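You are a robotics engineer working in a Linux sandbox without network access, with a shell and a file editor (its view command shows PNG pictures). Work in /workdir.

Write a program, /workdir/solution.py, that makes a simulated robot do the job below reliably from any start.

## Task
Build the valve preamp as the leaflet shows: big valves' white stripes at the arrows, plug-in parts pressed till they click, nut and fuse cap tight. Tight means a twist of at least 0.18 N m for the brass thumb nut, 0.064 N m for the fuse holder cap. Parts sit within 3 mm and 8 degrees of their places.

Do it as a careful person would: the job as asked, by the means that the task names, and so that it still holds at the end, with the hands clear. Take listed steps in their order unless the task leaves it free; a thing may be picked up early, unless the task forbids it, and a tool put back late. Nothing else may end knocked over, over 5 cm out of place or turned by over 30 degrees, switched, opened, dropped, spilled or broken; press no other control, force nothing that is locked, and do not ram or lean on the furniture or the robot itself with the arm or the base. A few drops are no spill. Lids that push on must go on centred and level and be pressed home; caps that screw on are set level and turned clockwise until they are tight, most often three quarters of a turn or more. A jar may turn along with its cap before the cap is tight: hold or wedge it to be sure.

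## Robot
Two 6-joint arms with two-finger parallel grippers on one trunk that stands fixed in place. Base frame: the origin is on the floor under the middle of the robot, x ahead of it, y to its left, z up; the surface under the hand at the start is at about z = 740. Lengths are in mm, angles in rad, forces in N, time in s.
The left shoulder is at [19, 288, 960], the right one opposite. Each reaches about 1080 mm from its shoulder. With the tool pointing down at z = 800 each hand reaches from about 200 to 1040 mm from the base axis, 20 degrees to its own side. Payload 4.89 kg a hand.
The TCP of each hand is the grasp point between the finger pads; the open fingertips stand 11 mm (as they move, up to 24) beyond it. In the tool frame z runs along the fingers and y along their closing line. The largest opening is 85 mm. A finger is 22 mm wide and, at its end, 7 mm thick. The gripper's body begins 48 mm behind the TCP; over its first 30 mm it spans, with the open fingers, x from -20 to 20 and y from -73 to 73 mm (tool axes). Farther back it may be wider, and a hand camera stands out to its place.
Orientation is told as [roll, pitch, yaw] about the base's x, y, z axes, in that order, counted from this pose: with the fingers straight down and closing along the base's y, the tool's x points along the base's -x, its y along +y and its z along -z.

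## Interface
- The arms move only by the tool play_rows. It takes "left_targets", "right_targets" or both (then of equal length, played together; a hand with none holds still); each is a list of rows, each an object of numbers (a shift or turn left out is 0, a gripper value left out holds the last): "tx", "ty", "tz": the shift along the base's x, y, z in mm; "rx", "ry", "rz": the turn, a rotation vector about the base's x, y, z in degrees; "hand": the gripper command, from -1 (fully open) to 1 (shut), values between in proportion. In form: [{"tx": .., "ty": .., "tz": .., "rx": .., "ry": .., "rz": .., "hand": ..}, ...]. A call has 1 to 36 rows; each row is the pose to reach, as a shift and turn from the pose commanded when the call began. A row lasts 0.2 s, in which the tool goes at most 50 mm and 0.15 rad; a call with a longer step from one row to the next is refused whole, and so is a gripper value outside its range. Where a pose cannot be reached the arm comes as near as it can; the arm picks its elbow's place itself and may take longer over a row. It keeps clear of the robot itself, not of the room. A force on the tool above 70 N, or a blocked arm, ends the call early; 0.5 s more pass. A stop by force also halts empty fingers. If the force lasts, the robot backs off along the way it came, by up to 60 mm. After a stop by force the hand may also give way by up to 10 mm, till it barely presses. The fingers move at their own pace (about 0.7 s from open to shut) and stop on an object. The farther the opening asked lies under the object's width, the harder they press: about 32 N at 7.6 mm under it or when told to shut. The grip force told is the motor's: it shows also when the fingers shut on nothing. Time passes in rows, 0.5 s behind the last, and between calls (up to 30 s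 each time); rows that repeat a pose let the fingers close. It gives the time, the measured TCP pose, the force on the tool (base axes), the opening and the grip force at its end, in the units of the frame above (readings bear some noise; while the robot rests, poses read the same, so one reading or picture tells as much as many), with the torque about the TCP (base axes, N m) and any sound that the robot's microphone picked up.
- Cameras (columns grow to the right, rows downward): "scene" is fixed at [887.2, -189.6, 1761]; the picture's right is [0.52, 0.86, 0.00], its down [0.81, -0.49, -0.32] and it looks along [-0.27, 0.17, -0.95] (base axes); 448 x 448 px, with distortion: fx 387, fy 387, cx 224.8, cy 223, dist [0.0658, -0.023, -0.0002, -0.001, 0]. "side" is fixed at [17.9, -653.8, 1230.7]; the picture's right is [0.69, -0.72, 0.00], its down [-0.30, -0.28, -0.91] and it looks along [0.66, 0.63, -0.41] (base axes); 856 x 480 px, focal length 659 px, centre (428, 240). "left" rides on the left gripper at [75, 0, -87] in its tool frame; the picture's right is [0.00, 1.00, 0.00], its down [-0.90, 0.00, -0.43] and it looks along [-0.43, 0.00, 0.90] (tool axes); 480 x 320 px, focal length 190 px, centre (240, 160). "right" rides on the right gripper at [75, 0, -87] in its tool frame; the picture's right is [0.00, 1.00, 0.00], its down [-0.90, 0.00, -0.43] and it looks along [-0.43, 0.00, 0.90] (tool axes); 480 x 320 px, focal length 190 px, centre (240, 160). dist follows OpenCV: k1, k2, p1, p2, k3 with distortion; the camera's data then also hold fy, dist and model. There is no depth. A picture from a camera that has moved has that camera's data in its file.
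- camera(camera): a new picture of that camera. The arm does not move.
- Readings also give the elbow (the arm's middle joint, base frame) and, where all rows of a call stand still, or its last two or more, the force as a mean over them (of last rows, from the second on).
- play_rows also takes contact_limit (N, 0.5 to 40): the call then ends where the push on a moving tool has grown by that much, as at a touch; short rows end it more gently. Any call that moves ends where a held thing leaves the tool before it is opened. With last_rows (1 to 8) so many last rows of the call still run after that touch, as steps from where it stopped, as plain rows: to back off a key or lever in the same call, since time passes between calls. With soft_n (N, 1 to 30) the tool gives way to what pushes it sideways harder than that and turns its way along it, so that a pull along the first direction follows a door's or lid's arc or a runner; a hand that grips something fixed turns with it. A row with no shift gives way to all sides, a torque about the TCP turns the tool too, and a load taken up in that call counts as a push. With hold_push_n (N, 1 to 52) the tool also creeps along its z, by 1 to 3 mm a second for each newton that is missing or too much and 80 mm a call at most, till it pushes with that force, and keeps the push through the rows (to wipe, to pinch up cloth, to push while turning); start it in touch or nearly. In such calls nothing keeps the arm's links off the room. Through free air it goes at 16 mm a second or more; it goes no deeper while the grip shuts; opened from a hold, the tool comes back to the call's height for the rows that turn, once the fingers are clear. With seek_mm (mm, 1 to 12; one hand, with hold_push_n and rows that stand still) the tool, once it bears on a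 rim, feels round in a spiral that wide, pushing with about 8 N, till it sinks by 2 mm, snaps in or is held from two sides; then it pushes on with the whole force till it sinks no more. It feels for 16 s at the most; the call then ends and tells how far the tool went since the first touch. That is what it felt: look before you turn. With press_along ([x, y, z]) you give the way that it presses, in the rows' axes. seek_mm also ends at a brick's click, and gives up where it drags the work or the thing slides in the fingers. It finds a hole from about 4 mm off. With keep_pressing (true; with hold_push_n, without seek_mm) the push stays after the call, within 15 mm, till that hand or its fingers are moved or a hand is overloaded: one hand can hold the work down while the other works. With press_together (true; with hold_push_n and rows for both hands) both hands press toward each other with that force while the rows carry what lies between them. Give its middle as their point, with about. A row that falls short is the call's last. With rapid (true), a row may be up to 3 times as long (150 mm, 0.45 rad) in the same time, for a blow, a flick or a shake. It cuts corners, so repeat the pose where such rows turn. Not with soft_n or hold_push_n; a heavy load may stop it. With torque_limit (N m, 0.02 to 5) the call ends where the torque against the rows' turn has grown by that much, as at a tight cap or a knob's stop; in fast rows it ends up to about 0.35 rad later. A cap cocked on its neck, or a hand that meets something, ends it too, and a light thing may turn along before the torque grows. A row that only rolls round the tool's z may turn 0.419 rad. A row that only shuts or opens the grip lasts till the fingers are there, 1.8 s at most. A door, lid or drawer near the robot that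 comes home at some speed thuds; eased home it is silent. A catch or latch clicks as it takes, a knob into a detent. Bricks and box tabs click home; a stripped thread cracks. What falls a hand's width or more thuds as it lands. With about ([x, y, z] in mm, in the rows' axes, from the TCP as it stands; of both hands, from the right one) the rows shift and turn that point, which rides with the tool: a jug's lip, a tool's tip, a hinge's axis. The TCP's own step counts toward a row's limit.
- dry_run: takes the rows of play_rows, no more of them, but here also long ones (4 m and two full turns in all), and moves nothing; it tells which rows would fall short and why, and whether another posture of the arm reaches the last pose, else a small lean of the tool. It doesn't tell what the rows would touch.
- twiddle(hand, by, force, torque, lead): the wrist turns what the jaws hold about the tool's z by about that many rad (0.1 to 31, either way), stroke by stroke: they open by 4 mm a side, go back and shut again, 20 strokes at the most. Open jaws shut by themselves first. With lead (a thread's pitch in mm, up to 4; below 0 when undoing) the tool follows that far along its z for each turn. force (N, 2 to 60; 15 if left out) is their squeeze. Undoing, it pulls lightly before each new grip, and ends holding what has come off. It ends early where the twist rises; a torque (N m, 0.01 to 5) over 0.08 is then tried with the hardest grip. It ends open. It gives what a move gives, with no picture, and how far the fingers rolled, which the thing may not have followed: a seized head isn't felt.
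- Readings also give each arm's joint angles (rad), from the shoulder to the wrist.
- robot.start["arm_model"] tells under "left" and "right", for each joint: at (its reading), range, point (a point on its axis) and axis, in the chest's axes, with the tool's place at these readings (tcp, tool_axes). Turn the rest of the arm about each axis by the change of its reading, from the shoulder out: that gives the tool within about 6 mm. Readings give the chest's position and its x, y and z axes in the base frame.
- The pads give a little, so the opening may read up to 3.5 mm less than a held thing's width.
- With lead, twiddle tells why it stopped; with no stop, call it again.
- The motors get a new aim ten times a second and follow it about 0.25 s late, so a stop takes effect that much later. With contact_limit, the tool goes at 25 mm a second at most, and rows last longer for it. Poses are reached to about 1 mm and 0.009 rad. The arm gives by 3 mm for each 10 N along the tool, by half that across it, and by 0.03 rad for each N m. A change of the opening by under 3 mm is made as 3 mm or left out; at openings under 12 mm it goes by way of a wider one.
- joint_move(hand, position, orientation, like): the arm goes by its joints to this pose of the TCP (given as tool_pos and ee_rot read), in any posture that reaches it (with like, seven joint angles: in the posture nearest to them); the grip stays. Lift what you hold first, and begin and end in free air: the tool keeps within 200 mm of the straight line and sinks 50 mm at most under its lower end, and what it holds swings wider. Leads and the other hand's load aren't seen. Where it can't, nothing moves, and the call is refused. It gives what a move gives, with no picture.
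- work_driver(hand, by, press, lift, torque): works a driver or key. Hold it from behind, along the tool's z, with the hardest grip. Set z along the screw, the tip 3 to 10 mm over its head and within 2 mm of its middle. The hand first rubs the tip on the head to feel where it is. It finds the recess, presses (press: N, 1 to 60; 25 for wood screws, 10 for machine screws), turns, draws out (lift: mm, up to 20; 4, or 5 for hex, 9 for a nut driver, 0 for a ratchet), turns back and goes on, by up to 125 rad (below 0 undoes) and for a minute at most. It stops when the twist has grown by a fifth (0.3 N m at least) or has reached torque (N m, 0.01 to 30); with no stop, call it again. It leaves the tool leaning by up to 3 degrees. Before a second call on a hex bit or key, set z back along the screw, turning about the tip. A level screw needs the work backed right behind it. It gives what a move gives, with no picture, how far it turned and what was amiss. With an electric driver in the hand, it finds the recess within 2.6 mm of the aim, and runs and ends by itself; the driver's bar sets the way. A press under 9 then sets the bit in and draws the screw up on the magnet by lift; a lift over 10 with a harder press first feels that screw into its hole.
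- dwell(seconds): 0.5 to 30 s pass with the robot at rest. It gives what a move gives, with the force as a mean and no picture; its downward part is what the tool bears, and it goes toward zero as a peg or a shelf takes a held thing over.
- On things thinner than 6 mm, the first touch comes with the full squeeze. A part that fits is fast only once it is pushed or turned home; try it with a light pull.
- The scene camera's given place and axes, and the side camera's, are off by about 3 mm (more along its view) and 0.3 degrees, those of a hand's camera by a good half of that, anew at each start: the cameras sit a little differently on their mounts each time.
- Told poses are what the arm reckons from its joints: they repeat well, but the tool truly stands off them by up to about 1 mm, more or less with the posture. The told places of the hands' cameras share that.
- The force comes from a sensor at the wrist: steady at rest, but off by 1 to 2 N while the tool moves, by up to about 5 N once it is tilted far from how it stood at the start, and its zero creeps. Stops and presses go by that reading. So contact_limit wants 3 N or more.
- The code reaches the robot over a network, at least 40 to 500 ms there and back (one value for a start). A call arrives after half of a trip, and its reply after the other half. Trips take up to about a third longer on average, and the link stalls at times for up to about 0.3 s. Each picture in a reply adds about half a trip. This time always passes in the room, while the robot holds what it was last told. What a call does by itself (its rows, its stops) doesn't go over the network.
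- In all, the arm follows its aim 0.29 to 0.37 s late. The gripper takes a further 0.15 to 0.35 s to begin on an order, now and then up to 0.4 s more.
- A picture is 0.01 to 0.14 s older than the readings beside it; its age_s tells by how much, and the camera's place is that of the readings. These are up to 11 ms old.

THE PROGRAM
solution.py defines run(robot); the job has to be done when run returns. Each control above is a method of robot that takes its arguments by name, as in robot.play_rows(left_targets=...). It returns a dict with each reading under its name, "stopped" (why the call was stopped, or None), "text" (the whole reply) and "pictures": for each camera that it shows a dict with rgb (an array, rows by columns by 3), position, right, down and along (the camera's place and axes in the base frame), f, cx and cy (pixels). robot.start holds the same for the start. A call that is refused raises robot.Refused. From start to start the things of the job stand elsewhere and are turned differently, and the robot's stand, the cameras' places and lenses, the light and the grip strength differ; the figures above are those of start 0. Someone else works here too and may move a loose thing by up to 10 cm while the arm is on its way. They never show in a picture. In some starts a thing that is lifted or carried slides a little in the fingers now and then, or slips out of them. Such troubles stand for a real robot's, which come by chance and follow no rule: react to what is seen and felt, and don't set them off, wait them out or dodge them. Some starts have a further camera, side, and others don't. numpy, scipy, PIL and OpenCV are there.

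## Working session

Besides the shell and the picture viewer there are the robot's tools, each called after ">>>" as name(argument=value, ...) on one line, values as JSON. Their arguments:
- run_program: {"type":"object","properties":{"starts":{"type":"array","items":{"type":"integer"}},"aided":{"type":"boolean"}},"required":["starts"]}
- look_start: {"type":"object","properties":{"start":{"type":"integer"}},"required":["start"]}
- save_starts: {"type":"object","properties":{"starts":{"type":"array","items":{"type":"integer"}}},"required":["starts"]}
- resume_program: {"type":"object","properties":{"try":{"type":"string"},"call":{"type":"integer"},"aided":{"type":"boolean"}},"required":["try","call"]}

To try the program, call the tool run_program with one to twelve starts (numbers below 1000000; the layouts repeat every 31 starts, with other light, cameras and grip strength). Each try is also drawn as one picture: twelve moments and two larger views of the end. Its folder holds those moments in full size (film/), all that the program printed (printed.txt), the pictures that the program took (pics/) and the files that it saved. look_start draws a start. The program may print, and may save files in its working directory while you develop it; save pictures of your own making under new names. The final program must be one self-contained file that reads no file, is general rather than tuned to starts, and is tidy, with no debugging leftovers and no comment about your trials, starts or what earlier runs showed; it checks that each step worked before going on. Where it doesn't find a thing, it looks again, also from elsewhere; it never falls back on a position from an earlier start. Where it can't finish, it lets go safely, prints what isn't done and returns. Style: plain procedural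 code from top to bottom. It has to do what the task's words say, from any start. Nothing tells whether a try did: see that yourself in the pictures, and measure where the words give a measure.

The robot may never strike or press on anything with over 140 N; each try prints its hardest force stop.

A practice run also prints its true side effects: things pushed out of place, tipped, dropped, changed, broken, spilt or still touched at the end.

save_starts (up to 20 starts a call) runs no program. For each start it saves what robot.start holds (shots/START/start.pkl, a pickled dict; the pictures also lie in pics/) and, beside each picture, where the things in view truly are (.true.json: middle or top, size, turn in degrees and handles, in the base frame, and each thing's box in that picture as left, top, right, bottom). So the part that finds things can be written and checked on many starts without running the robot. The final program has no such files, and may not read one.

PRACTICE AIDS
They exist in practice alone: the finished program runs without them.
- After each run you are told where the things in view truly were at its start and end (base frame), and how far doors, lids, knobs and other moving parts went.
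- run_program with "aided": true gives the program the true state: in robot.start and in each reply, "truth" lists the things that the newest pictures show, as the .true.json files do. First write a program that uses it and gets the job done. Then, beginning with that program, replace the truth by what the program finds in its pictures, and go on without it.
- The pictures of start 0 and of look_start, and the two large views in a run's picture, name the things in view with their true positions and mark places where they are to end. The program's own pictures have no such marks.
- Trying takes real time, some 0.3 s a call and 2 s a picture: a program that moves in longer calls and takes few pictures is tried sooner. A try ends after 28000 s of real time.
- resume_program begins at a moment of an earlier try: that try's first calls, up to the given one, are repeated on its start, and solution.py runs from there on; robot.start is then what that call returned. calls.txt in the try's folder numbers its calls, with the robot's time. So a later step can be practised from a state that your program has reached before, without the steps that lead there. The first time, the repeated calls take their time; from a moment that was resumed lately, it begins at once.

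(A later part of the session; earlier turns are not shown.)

View /workdir/tmp/a.png

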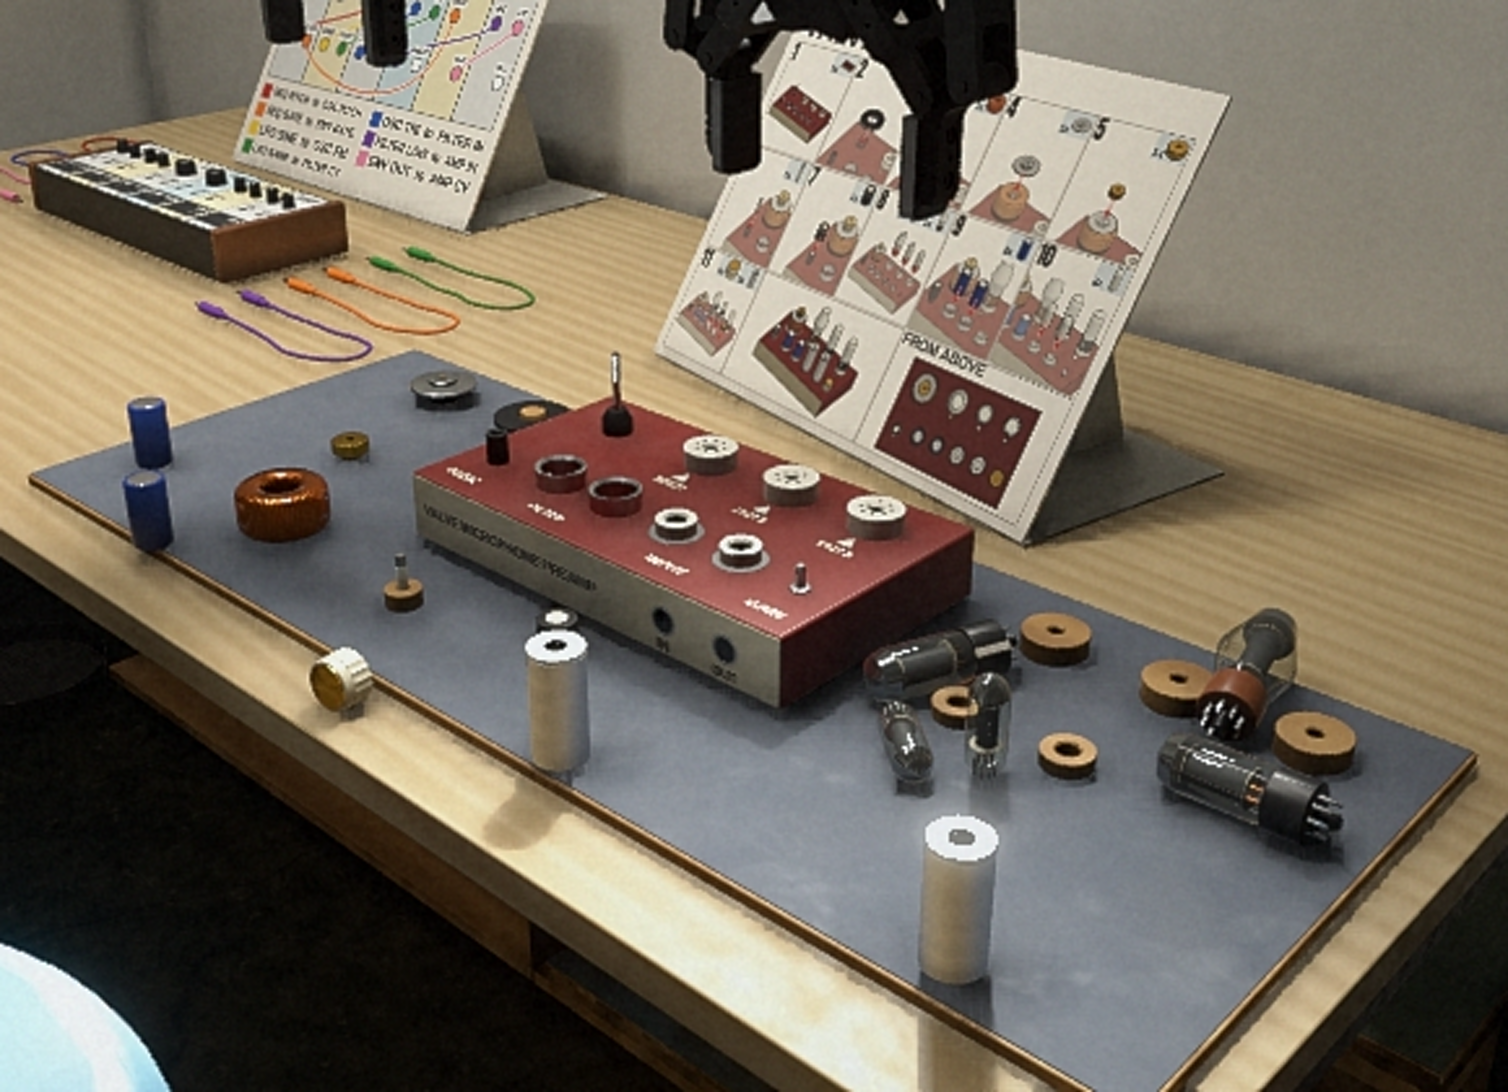

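View /workdir/tmp/b.png

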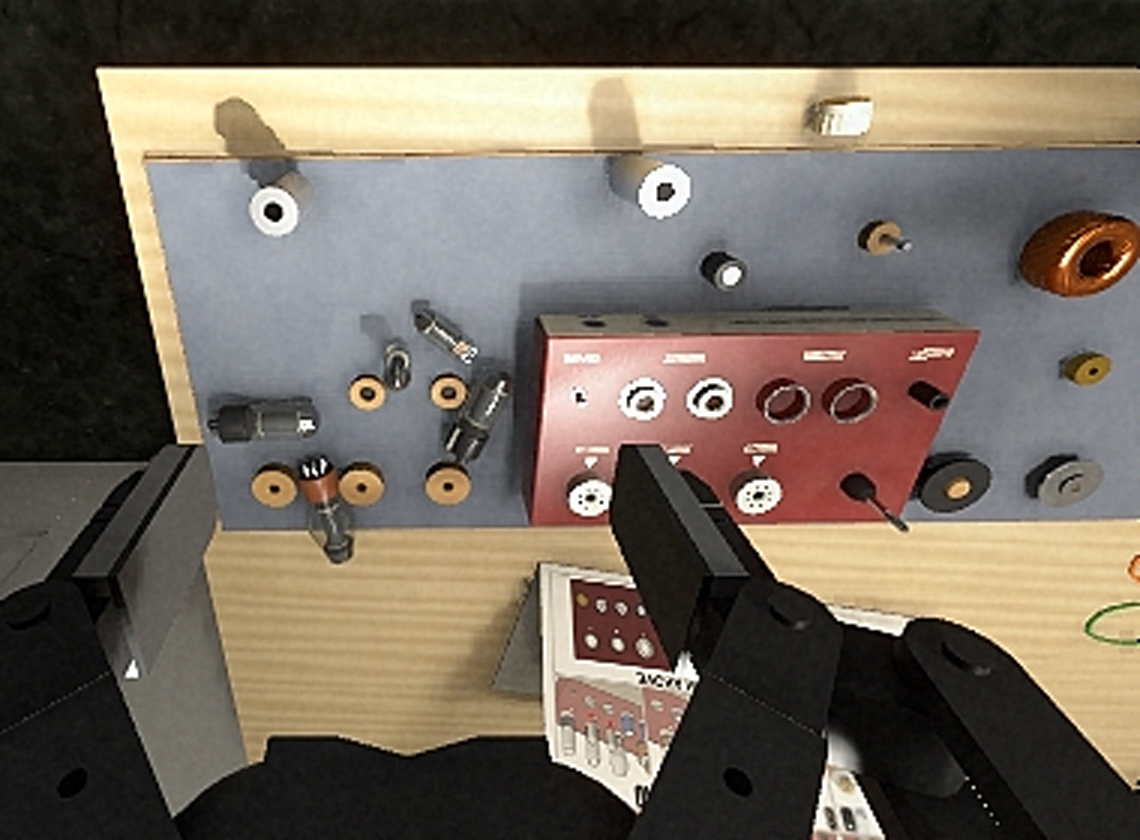

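```bash
cd /workdir; python3 - <<'E'
import cv2,numpy as np,os,pickle
for g in range(4):
    ims=[]
    for s in range(g*8,min(31,g*8+8)):
        p=f'shots/{s}/pics/000_side.png'
        if not os.path.exists(p): p=f'shots/{s}/pics/000_scene.png'
        im=cv2.imread(p); 
        c=np.zeros((480,856,3),np.uint8); c[:im.shape[0],:im.shape[1]]=im[:480,:856]
        cv2.putText(c,str(s),(10,30),0,1,(0,255,255),2); ims.append(c)
    while len(ims)<8: ims.append(np.zeros((480,856,3),np.uint8))
    cv2.imwrite(f'tmp/side{g}.png',np.vstack([np.hstack(ims[i*2:i*2+2]) for i in range(4)]))
for s in range(31):
    d=pickle.load(open(f'shots/{s}/start.pkl','rb'))
    print(s,d['left_tool_pos'],d['right_tool_pos'],d['left_ee_rot'],d['chest position'],{c:(p['rgb'].shape[:2],p['f'],np.round(p['position']).tolist() if c in('scene','side') else '') for c,p in d['pictures'].items()})
E
```

```text
0 [545.1, 130.0, 1065.2] [501.4, -249.9, 1069.4] [0.0, 0.0, 0.0] [-0.1, -0.0, 960.0] {'scene': ((448, 448), 387.0, [887.0, -190.0, 1761.0]), 'right': ((320, 480), 189.9, ''), 'left': ((320, 480), 189.9, ''), 'side': ((480, 856), 659.4, [18.0, -654.0, 1231.0])}
1 [553.6, 87.0, 1031.4] [543.4, -454.0, 1064.3] [0.0, 0.0, 0.0] [0.1, 0.1, 959.9] {'scene': ((448, 448), 445.4, [140.0, -412.0, 1834.0]), 'right': ((320, 480), 189.9, ''), 'left': ((320, 480), 189.9, ''), 'side': ((480, 856), 659.4, [-3.0, 1091.0, 1393.0])}
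2 [542.5, 141.5, 1073.2] [552.6, -332.6, 1072.0] [0.0, 0.0, 0.0] [0.1, -0.1, 960.1] {'scene': ((448, 448), 475.9, [554.0, 256.0, 1870.0]), 'right': ((320, 480), 189.9, ''), 'left': ((320, 480), 189.9, ''), 'side': ((480, 856), 659.4, [816.0, 908.0, 1252.0])}
3 [542.7, 139.5, 1040.1] [578.6, -353.8, 1107.0] [0.0, 0.0, 0.002] [0.3, -0.0, 960.0] {'scene': ((448, 448), 359.5, [140.0, -184.0, 1771.0]), 'right': ((320, 480), 189.9, ''), 'left': ((320, 480), 189.9, ''), 'side': ((480, 856), 562.8, [305.0, 854.0, 1248.0])}
4 [520.3, 208.5, 1038.0] [571.3, -235.3, 1062.4] [0.002, -0.002, 0.002] [-0.1, 0.0, 960.0] {'scene': ((448, 448), 592.7, [180.0, 40.0, 2174.0]), 'right': ((320, 480), 189.9, ''), 'left': ((320, 480), 189.9, ''), 'side': ((480, 856), 659.4, [134.0, 881.0, 1120.0])}
5 [556.9, 65.2, 1053.5] [606.7, -522.8, 1082.9] [0.0, 0.0, 0.002] [-0.0, -0.0, 960.0] {'scene': ((448, 448), 481.1, [230.0, -387.0, 1824.0]), 'right': ((320, 480), 189.9, ''), 'left': ((320, 480), 189.9, ''), 'side': ((480, 856), 626.6, [172.0, 803.0, 1218.0])}
6 [554.4, 77.0, 1082.8] [504.6, -315.9, 1044.9] [0.0, 0.0, -0.002] [-0.0, -0.1, 959.8] {'scene': ((448, 448), 525.8, [-52.0, -66.0, 2104.0]), 'right': ((320, 480), 189.9, ''), 'left': ((320, 480), 189.9, ''), 'side': ((480, 856), 549.0, [-9.0, 711.0, 1211.0])}
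7 [605.2, 212.2, 1114.9] [648.3, -357.2, 1033.4] [0.0, 0.0, 0.002] [0.0, 0.2, 959.9] {'scene': ((448, 448), 479.5, [323.0, -191.0, 1898.0]), 'right': ((320, 480), 189.9, ''), 'left': ((320, 480), 189.9, ''), 'side': ((480, 856), 656.0, [56.0, 853.0, 1220.0])}
8 [642.3, 75.1, 1015.8] [642.4, -448.4, 1075.2] [0.0, 0.0, 0.002] [-0.1, 0.1, 960.2] {'scene': ((448, 448), 412.5, [104.0, -11.0, 1802.0]), 'right': ((320, 480), 189.9, ''), 'left': ((320, 480), 189.9, ''), 'side': ((480, 856), 545.0, [253.0, 811.0, 1272.0])}
9 [544.0, 134.2, 1108.8] [647.5, -413.8, 1043.7] [0.0, 0.0, 0.0] [-0.1, -0.0, 959.9] {'scene': ((448, 448), 489.6, [165.0, 19.0, 1848.0]), 'right': ((320, 480), 189.9, ''), 'left': ((320, 480), 189.9, ''), 'side': ((480, 856), 659.4, [23.0, 776.0, 1128.0])}
10 [545.2, 358.5, 1100.8] [542.9, -138.8, 1111.9] [0.0, 0.0, 0.0] [0.2, 0.1, 959.9] {'scene': ((448, 448), 592.7, [-39.0, 183.0, 2118.0]), 'right': ((320, 480), 189.9, ''), 'left': ((320, 480), 189.9, ''), 'side': ((480, 856), 545.8, [185.0, 908.0, 1283.0])}
11 [546.5, 124.4, 1066.4] [533.2, -357.6, 1028.4] [-0.002, 0.0, 0.002] [-0.1, -0.1, 960.0] {'scene': ((448, 448), 447.3, [59.0, -11.0, 1811.0]), 'right': ((320, 480), 189.9, ''), 'left': ((320, 480), 189.9, ''), 'side': ((480, 856), 616.7, [-18.0, -838.0, 1276.0])}
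12 [652.6, 222.3, 1069.8] [613.0, -334.5, 1075.6] [0.0, 0.0, 0.0] [-0.1, -0.2, 960.1] {'scene': ((448, 448), 437.5, [288.0, -76.0, 1820.0]), 'right': ((320, 480), 189.9, ''), 'left': ((320, 480), 189.9, ''), 'side': ((480, 856), 659.4, [55.0, -1120.0, 1332.0])}
13 [710.0, 318.5, 1016.4] [639.3, -286.5, 1072.8] [-0.002, 0.0, 0.0] [-0.2, -0.2, 960.0] {'scene': ((448, 448), 452.7, [219.0, -259.0, 1890.0]), 'right': ((320, 480), 189.9, ''), 'left': ((320, 480), 189.9, ''), 'side': ((480, 856), 659.4, [147.0, 1015.0, 1140.0])}
14 [565.1, 348.3, 1046.8] [612.3, -244.4, 1028.9] [0.0, -0.003, 0.002] [-0.2, -0.1, 960.2] {'scene': ((448, 448), 418.1, [180.0, 130.0, 1801.0]), 'right': ((320, 480), 189.9, ''), 'left': ((320, 480), 189.9, ''), 'side': ((480, 856), 635.6, [-34.0, 758.0, 1171.0])}
15 [559.7, 27.6, 1094.2] [522.3, -491.1, 1051.1] [0.0, 0.002, 0.0] [0.2, 0.0, 959.9] {'scene': ((448, 448), 424.8, [110.0, -271.0, 1802.0]), 'right': ((320, 480), 189.9, ''), 'left': ((320, 480), 189.9, ''), 'side': ((480, 856), 596.9, [225.0, 743.0, 1143.0])}
16 [550.4, 104.3, 1098.2] [513.3, -404.0, 1030.2] [0.0, 0.0, -0.002] [-0.1, 0.0, 960.0] {'scene': ((448, 448), 511.7, [198.0, -233.0, 1866.0]), 'right': ((320, 480), 189.9, ''), 'left': ((320, 480), 189.9, ''), 'side': ((480, 856), 625.9, [129.0, -939.0, 1254.0])}
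17 [544.5, 134.4, 1078.0] [569.5, -319.6, 1021.7] [0.0, 0.0, 0.0] [0.2, -0.1, 960.1] {'scene': ((448, 448), 461.0, [191.0, 20.0, 1802.0]), 'right': ((320, 480), 189.9, ''), 'left': ((320, 480), 189.9, ''), 'side': ((480, 856), 659.4, [174.0, -1178.0, 1360.0])}
18 [535.3, 166.8, 1021.0] [550.9, -231.8, 1078.3] [0.0, 0.0, 0.0] [0.1, 0.1, 959.9] {'scene': ((448, 448), 379.2, [815.0, 7.0, 1799.0]), 'right': ((320, 480), 189.9, ''), 'left': ((320, 480), 189.9, ''), 'side': ((480, 856), 659.4, [-7.0, -1018.0, 1346.0])}
19 [598.9, 112.9, 1085.5] [615.0, -302.0, 1040.8] [0.0, 0.0, 0.0] [0.1, -0.1, 960.1] {'scene': ((448, 448), 416.4, [297.0, -71.0, 1836.0]), 'right': ((320, 480), 189.9, ''), 'left': ((320, 480), 189.9, ''), 'side': ((480, 856), 530.7, [222.0, 816.0, 1234.0])}
20 [615.2, 118.7, 1052.4] [511.1, -356.6, 1094.2] [0.0, 0.0, 0.0] [-0.0, 0.0, 960.1] {'scene': ((448, 448), 592.7, [71.0, -125.0, 2156.0]), 'right': ((320, 480), 189.9, ''), 'left': ((320, 480), 189.9, ''), 'side': ((480, 856), 581.3, [358.0, -948.0, 1274.0])}
21 [581.3, 156.3, 1100.0] [546.2, -413.8, 1059.1] [0.0, 0.0, 0.0] [-0.2, 0.1, 959.9] {'scene': ((448, 448), 416.3, [275.0, -290.0, 1816.0]), 'right': ((320, 480), 189.9, ''), 'left': ((320, 480), 189.9, ''), 'side': ((480, 856), 588.4, [140.0, -858.0, 1246.0])}
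22 [657.8, 253.2, 1089.5] [597.4, -283.2, 1047.3] [-0.002, -0.002, 0.0] [-0.1, 0.0, 959.9] {'scene': ((448, 448), 435.5, [123.0, 34.0, 1831.0]), 'right': ((320, 480), 189.9, ''), 'left': ((320, 480), 189.9, ''), 'side': ((480, 856), 540.4, [193.0, 893.0, 1255.0])}
23 [630.1, 257.4, 1077.2] [630.5, -257.1, 1113.1] [0.0, 0.0, 0.0] [0.0, 0.0, 960.1] {'scene': ((448, 448), 428.1, [213.0, 234.0, 1880.0]), 'right': ((320, 480), 189.9, ''), 'left': ((320, 480), 189.9, ''), 'side': ((480, 856), 615.1, [-91.0, 844.0, 1270.0])}
24 [551.2, 101.0, 1008.0] [677.2, -414.9, 1027.4] [0.0, 0.0, 0.0] [-0.0, 0.1, 959.9] {'scene': ((448, 448), 481.9, [271.0, -305.0, 1837.0]), 'right': ((320, 480), 189.9, ''), 'left': ((320, 480), 189.9, ''), 'side': ((480, 856), 659.4, [52.0, 832.0, 1101.0])}
25 [642.7, 70.3, 1011.2] [542.8, -502.6, 1071.1] [0.0, 0.0, 0.0] [0.0, -0.1, 959.8] {'scene': ((448, 448), 424.7, [314.0, -211.0, 1851.0]), 'right': ((320, 480), 189.9, ''), 'left': ((320, 480), 189.9, ''), 'side': ((480, 856), 659.4, [42.0, 685.0, 1130.0])}
26 [587.8, 229.3, 1032.3] [543.4, -377.2, 1078.9] [0.0, -0.002, 0.0] [0.0, -0.0, 960.1] {'scene': ((448, 448), 592.7, [151.0, -257.0, 2137.0]), 'right': ((320, 480), 189.9, ''), 'left': ((320, 480), 189.9, ''), 'side': ((480, 856), 636.3, [125.0, 822.0, 1079.0])}
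27 [541.3, 145.7, 1056.1] [633.4, -278.0, 1106.1] [0.0, 0.0, 0.0] [0.2, 0.0, 960.0] {'scene': ((448, 448), 394.2, [246.0, -105.0, 1834.0]), 'right': ((320, 480), 189.9, ''), 'left': ((320, 480), 189.9, ''), 'side': ((480, 856), 570.3, [143.0, 857.0, 1230.0])}
28 [662.0, 381.0, 1041.5] [514.0, -224.7, 1023.4] [-0.002, 0.0, 0.0] [-0.0, 0.0, 960.0] {'scene': ((448, 448), 399.2, [176.0, 42.0, 1820.0]), 'right': ((320, 480), 189.9, ''), 'left': ((320, 480), 189.9, ''), 'side': ((480, 856), 605.3, [92.0, 919.0, 1086.0])}
29 [546.5, 124.5, 1116.1] [491.5, -339.2, 1061.2] [0.002, 0.002, 0.002] [-0.0, 0.0, 960.0] {'scene': ((448, 448), 359.0, [609.0, -152.0, 1868.0]), 'right': ((320, 480), 189.9, ''), 'left': ((320, 480), 189.9, ''), 'side': ((480, 856), 659.4, [6.0, -738.0, 1257.0])}
30 [536.8, 162.9, 1066.2] [613.3, -239.5, 1036.9] [0.0, 0.0, 0.0] [0.2, 0.2, 960.1] {'scene': ((448, 448), 416.8, [257.0, -118.0, 1818.0]), 'right': ((320, 480), 189.9, ''), 'left': ((320, 480), 189.9, ''), 'side': ((480, 856), 659.4, [73.0, 1113.0, 1374.0])}
```

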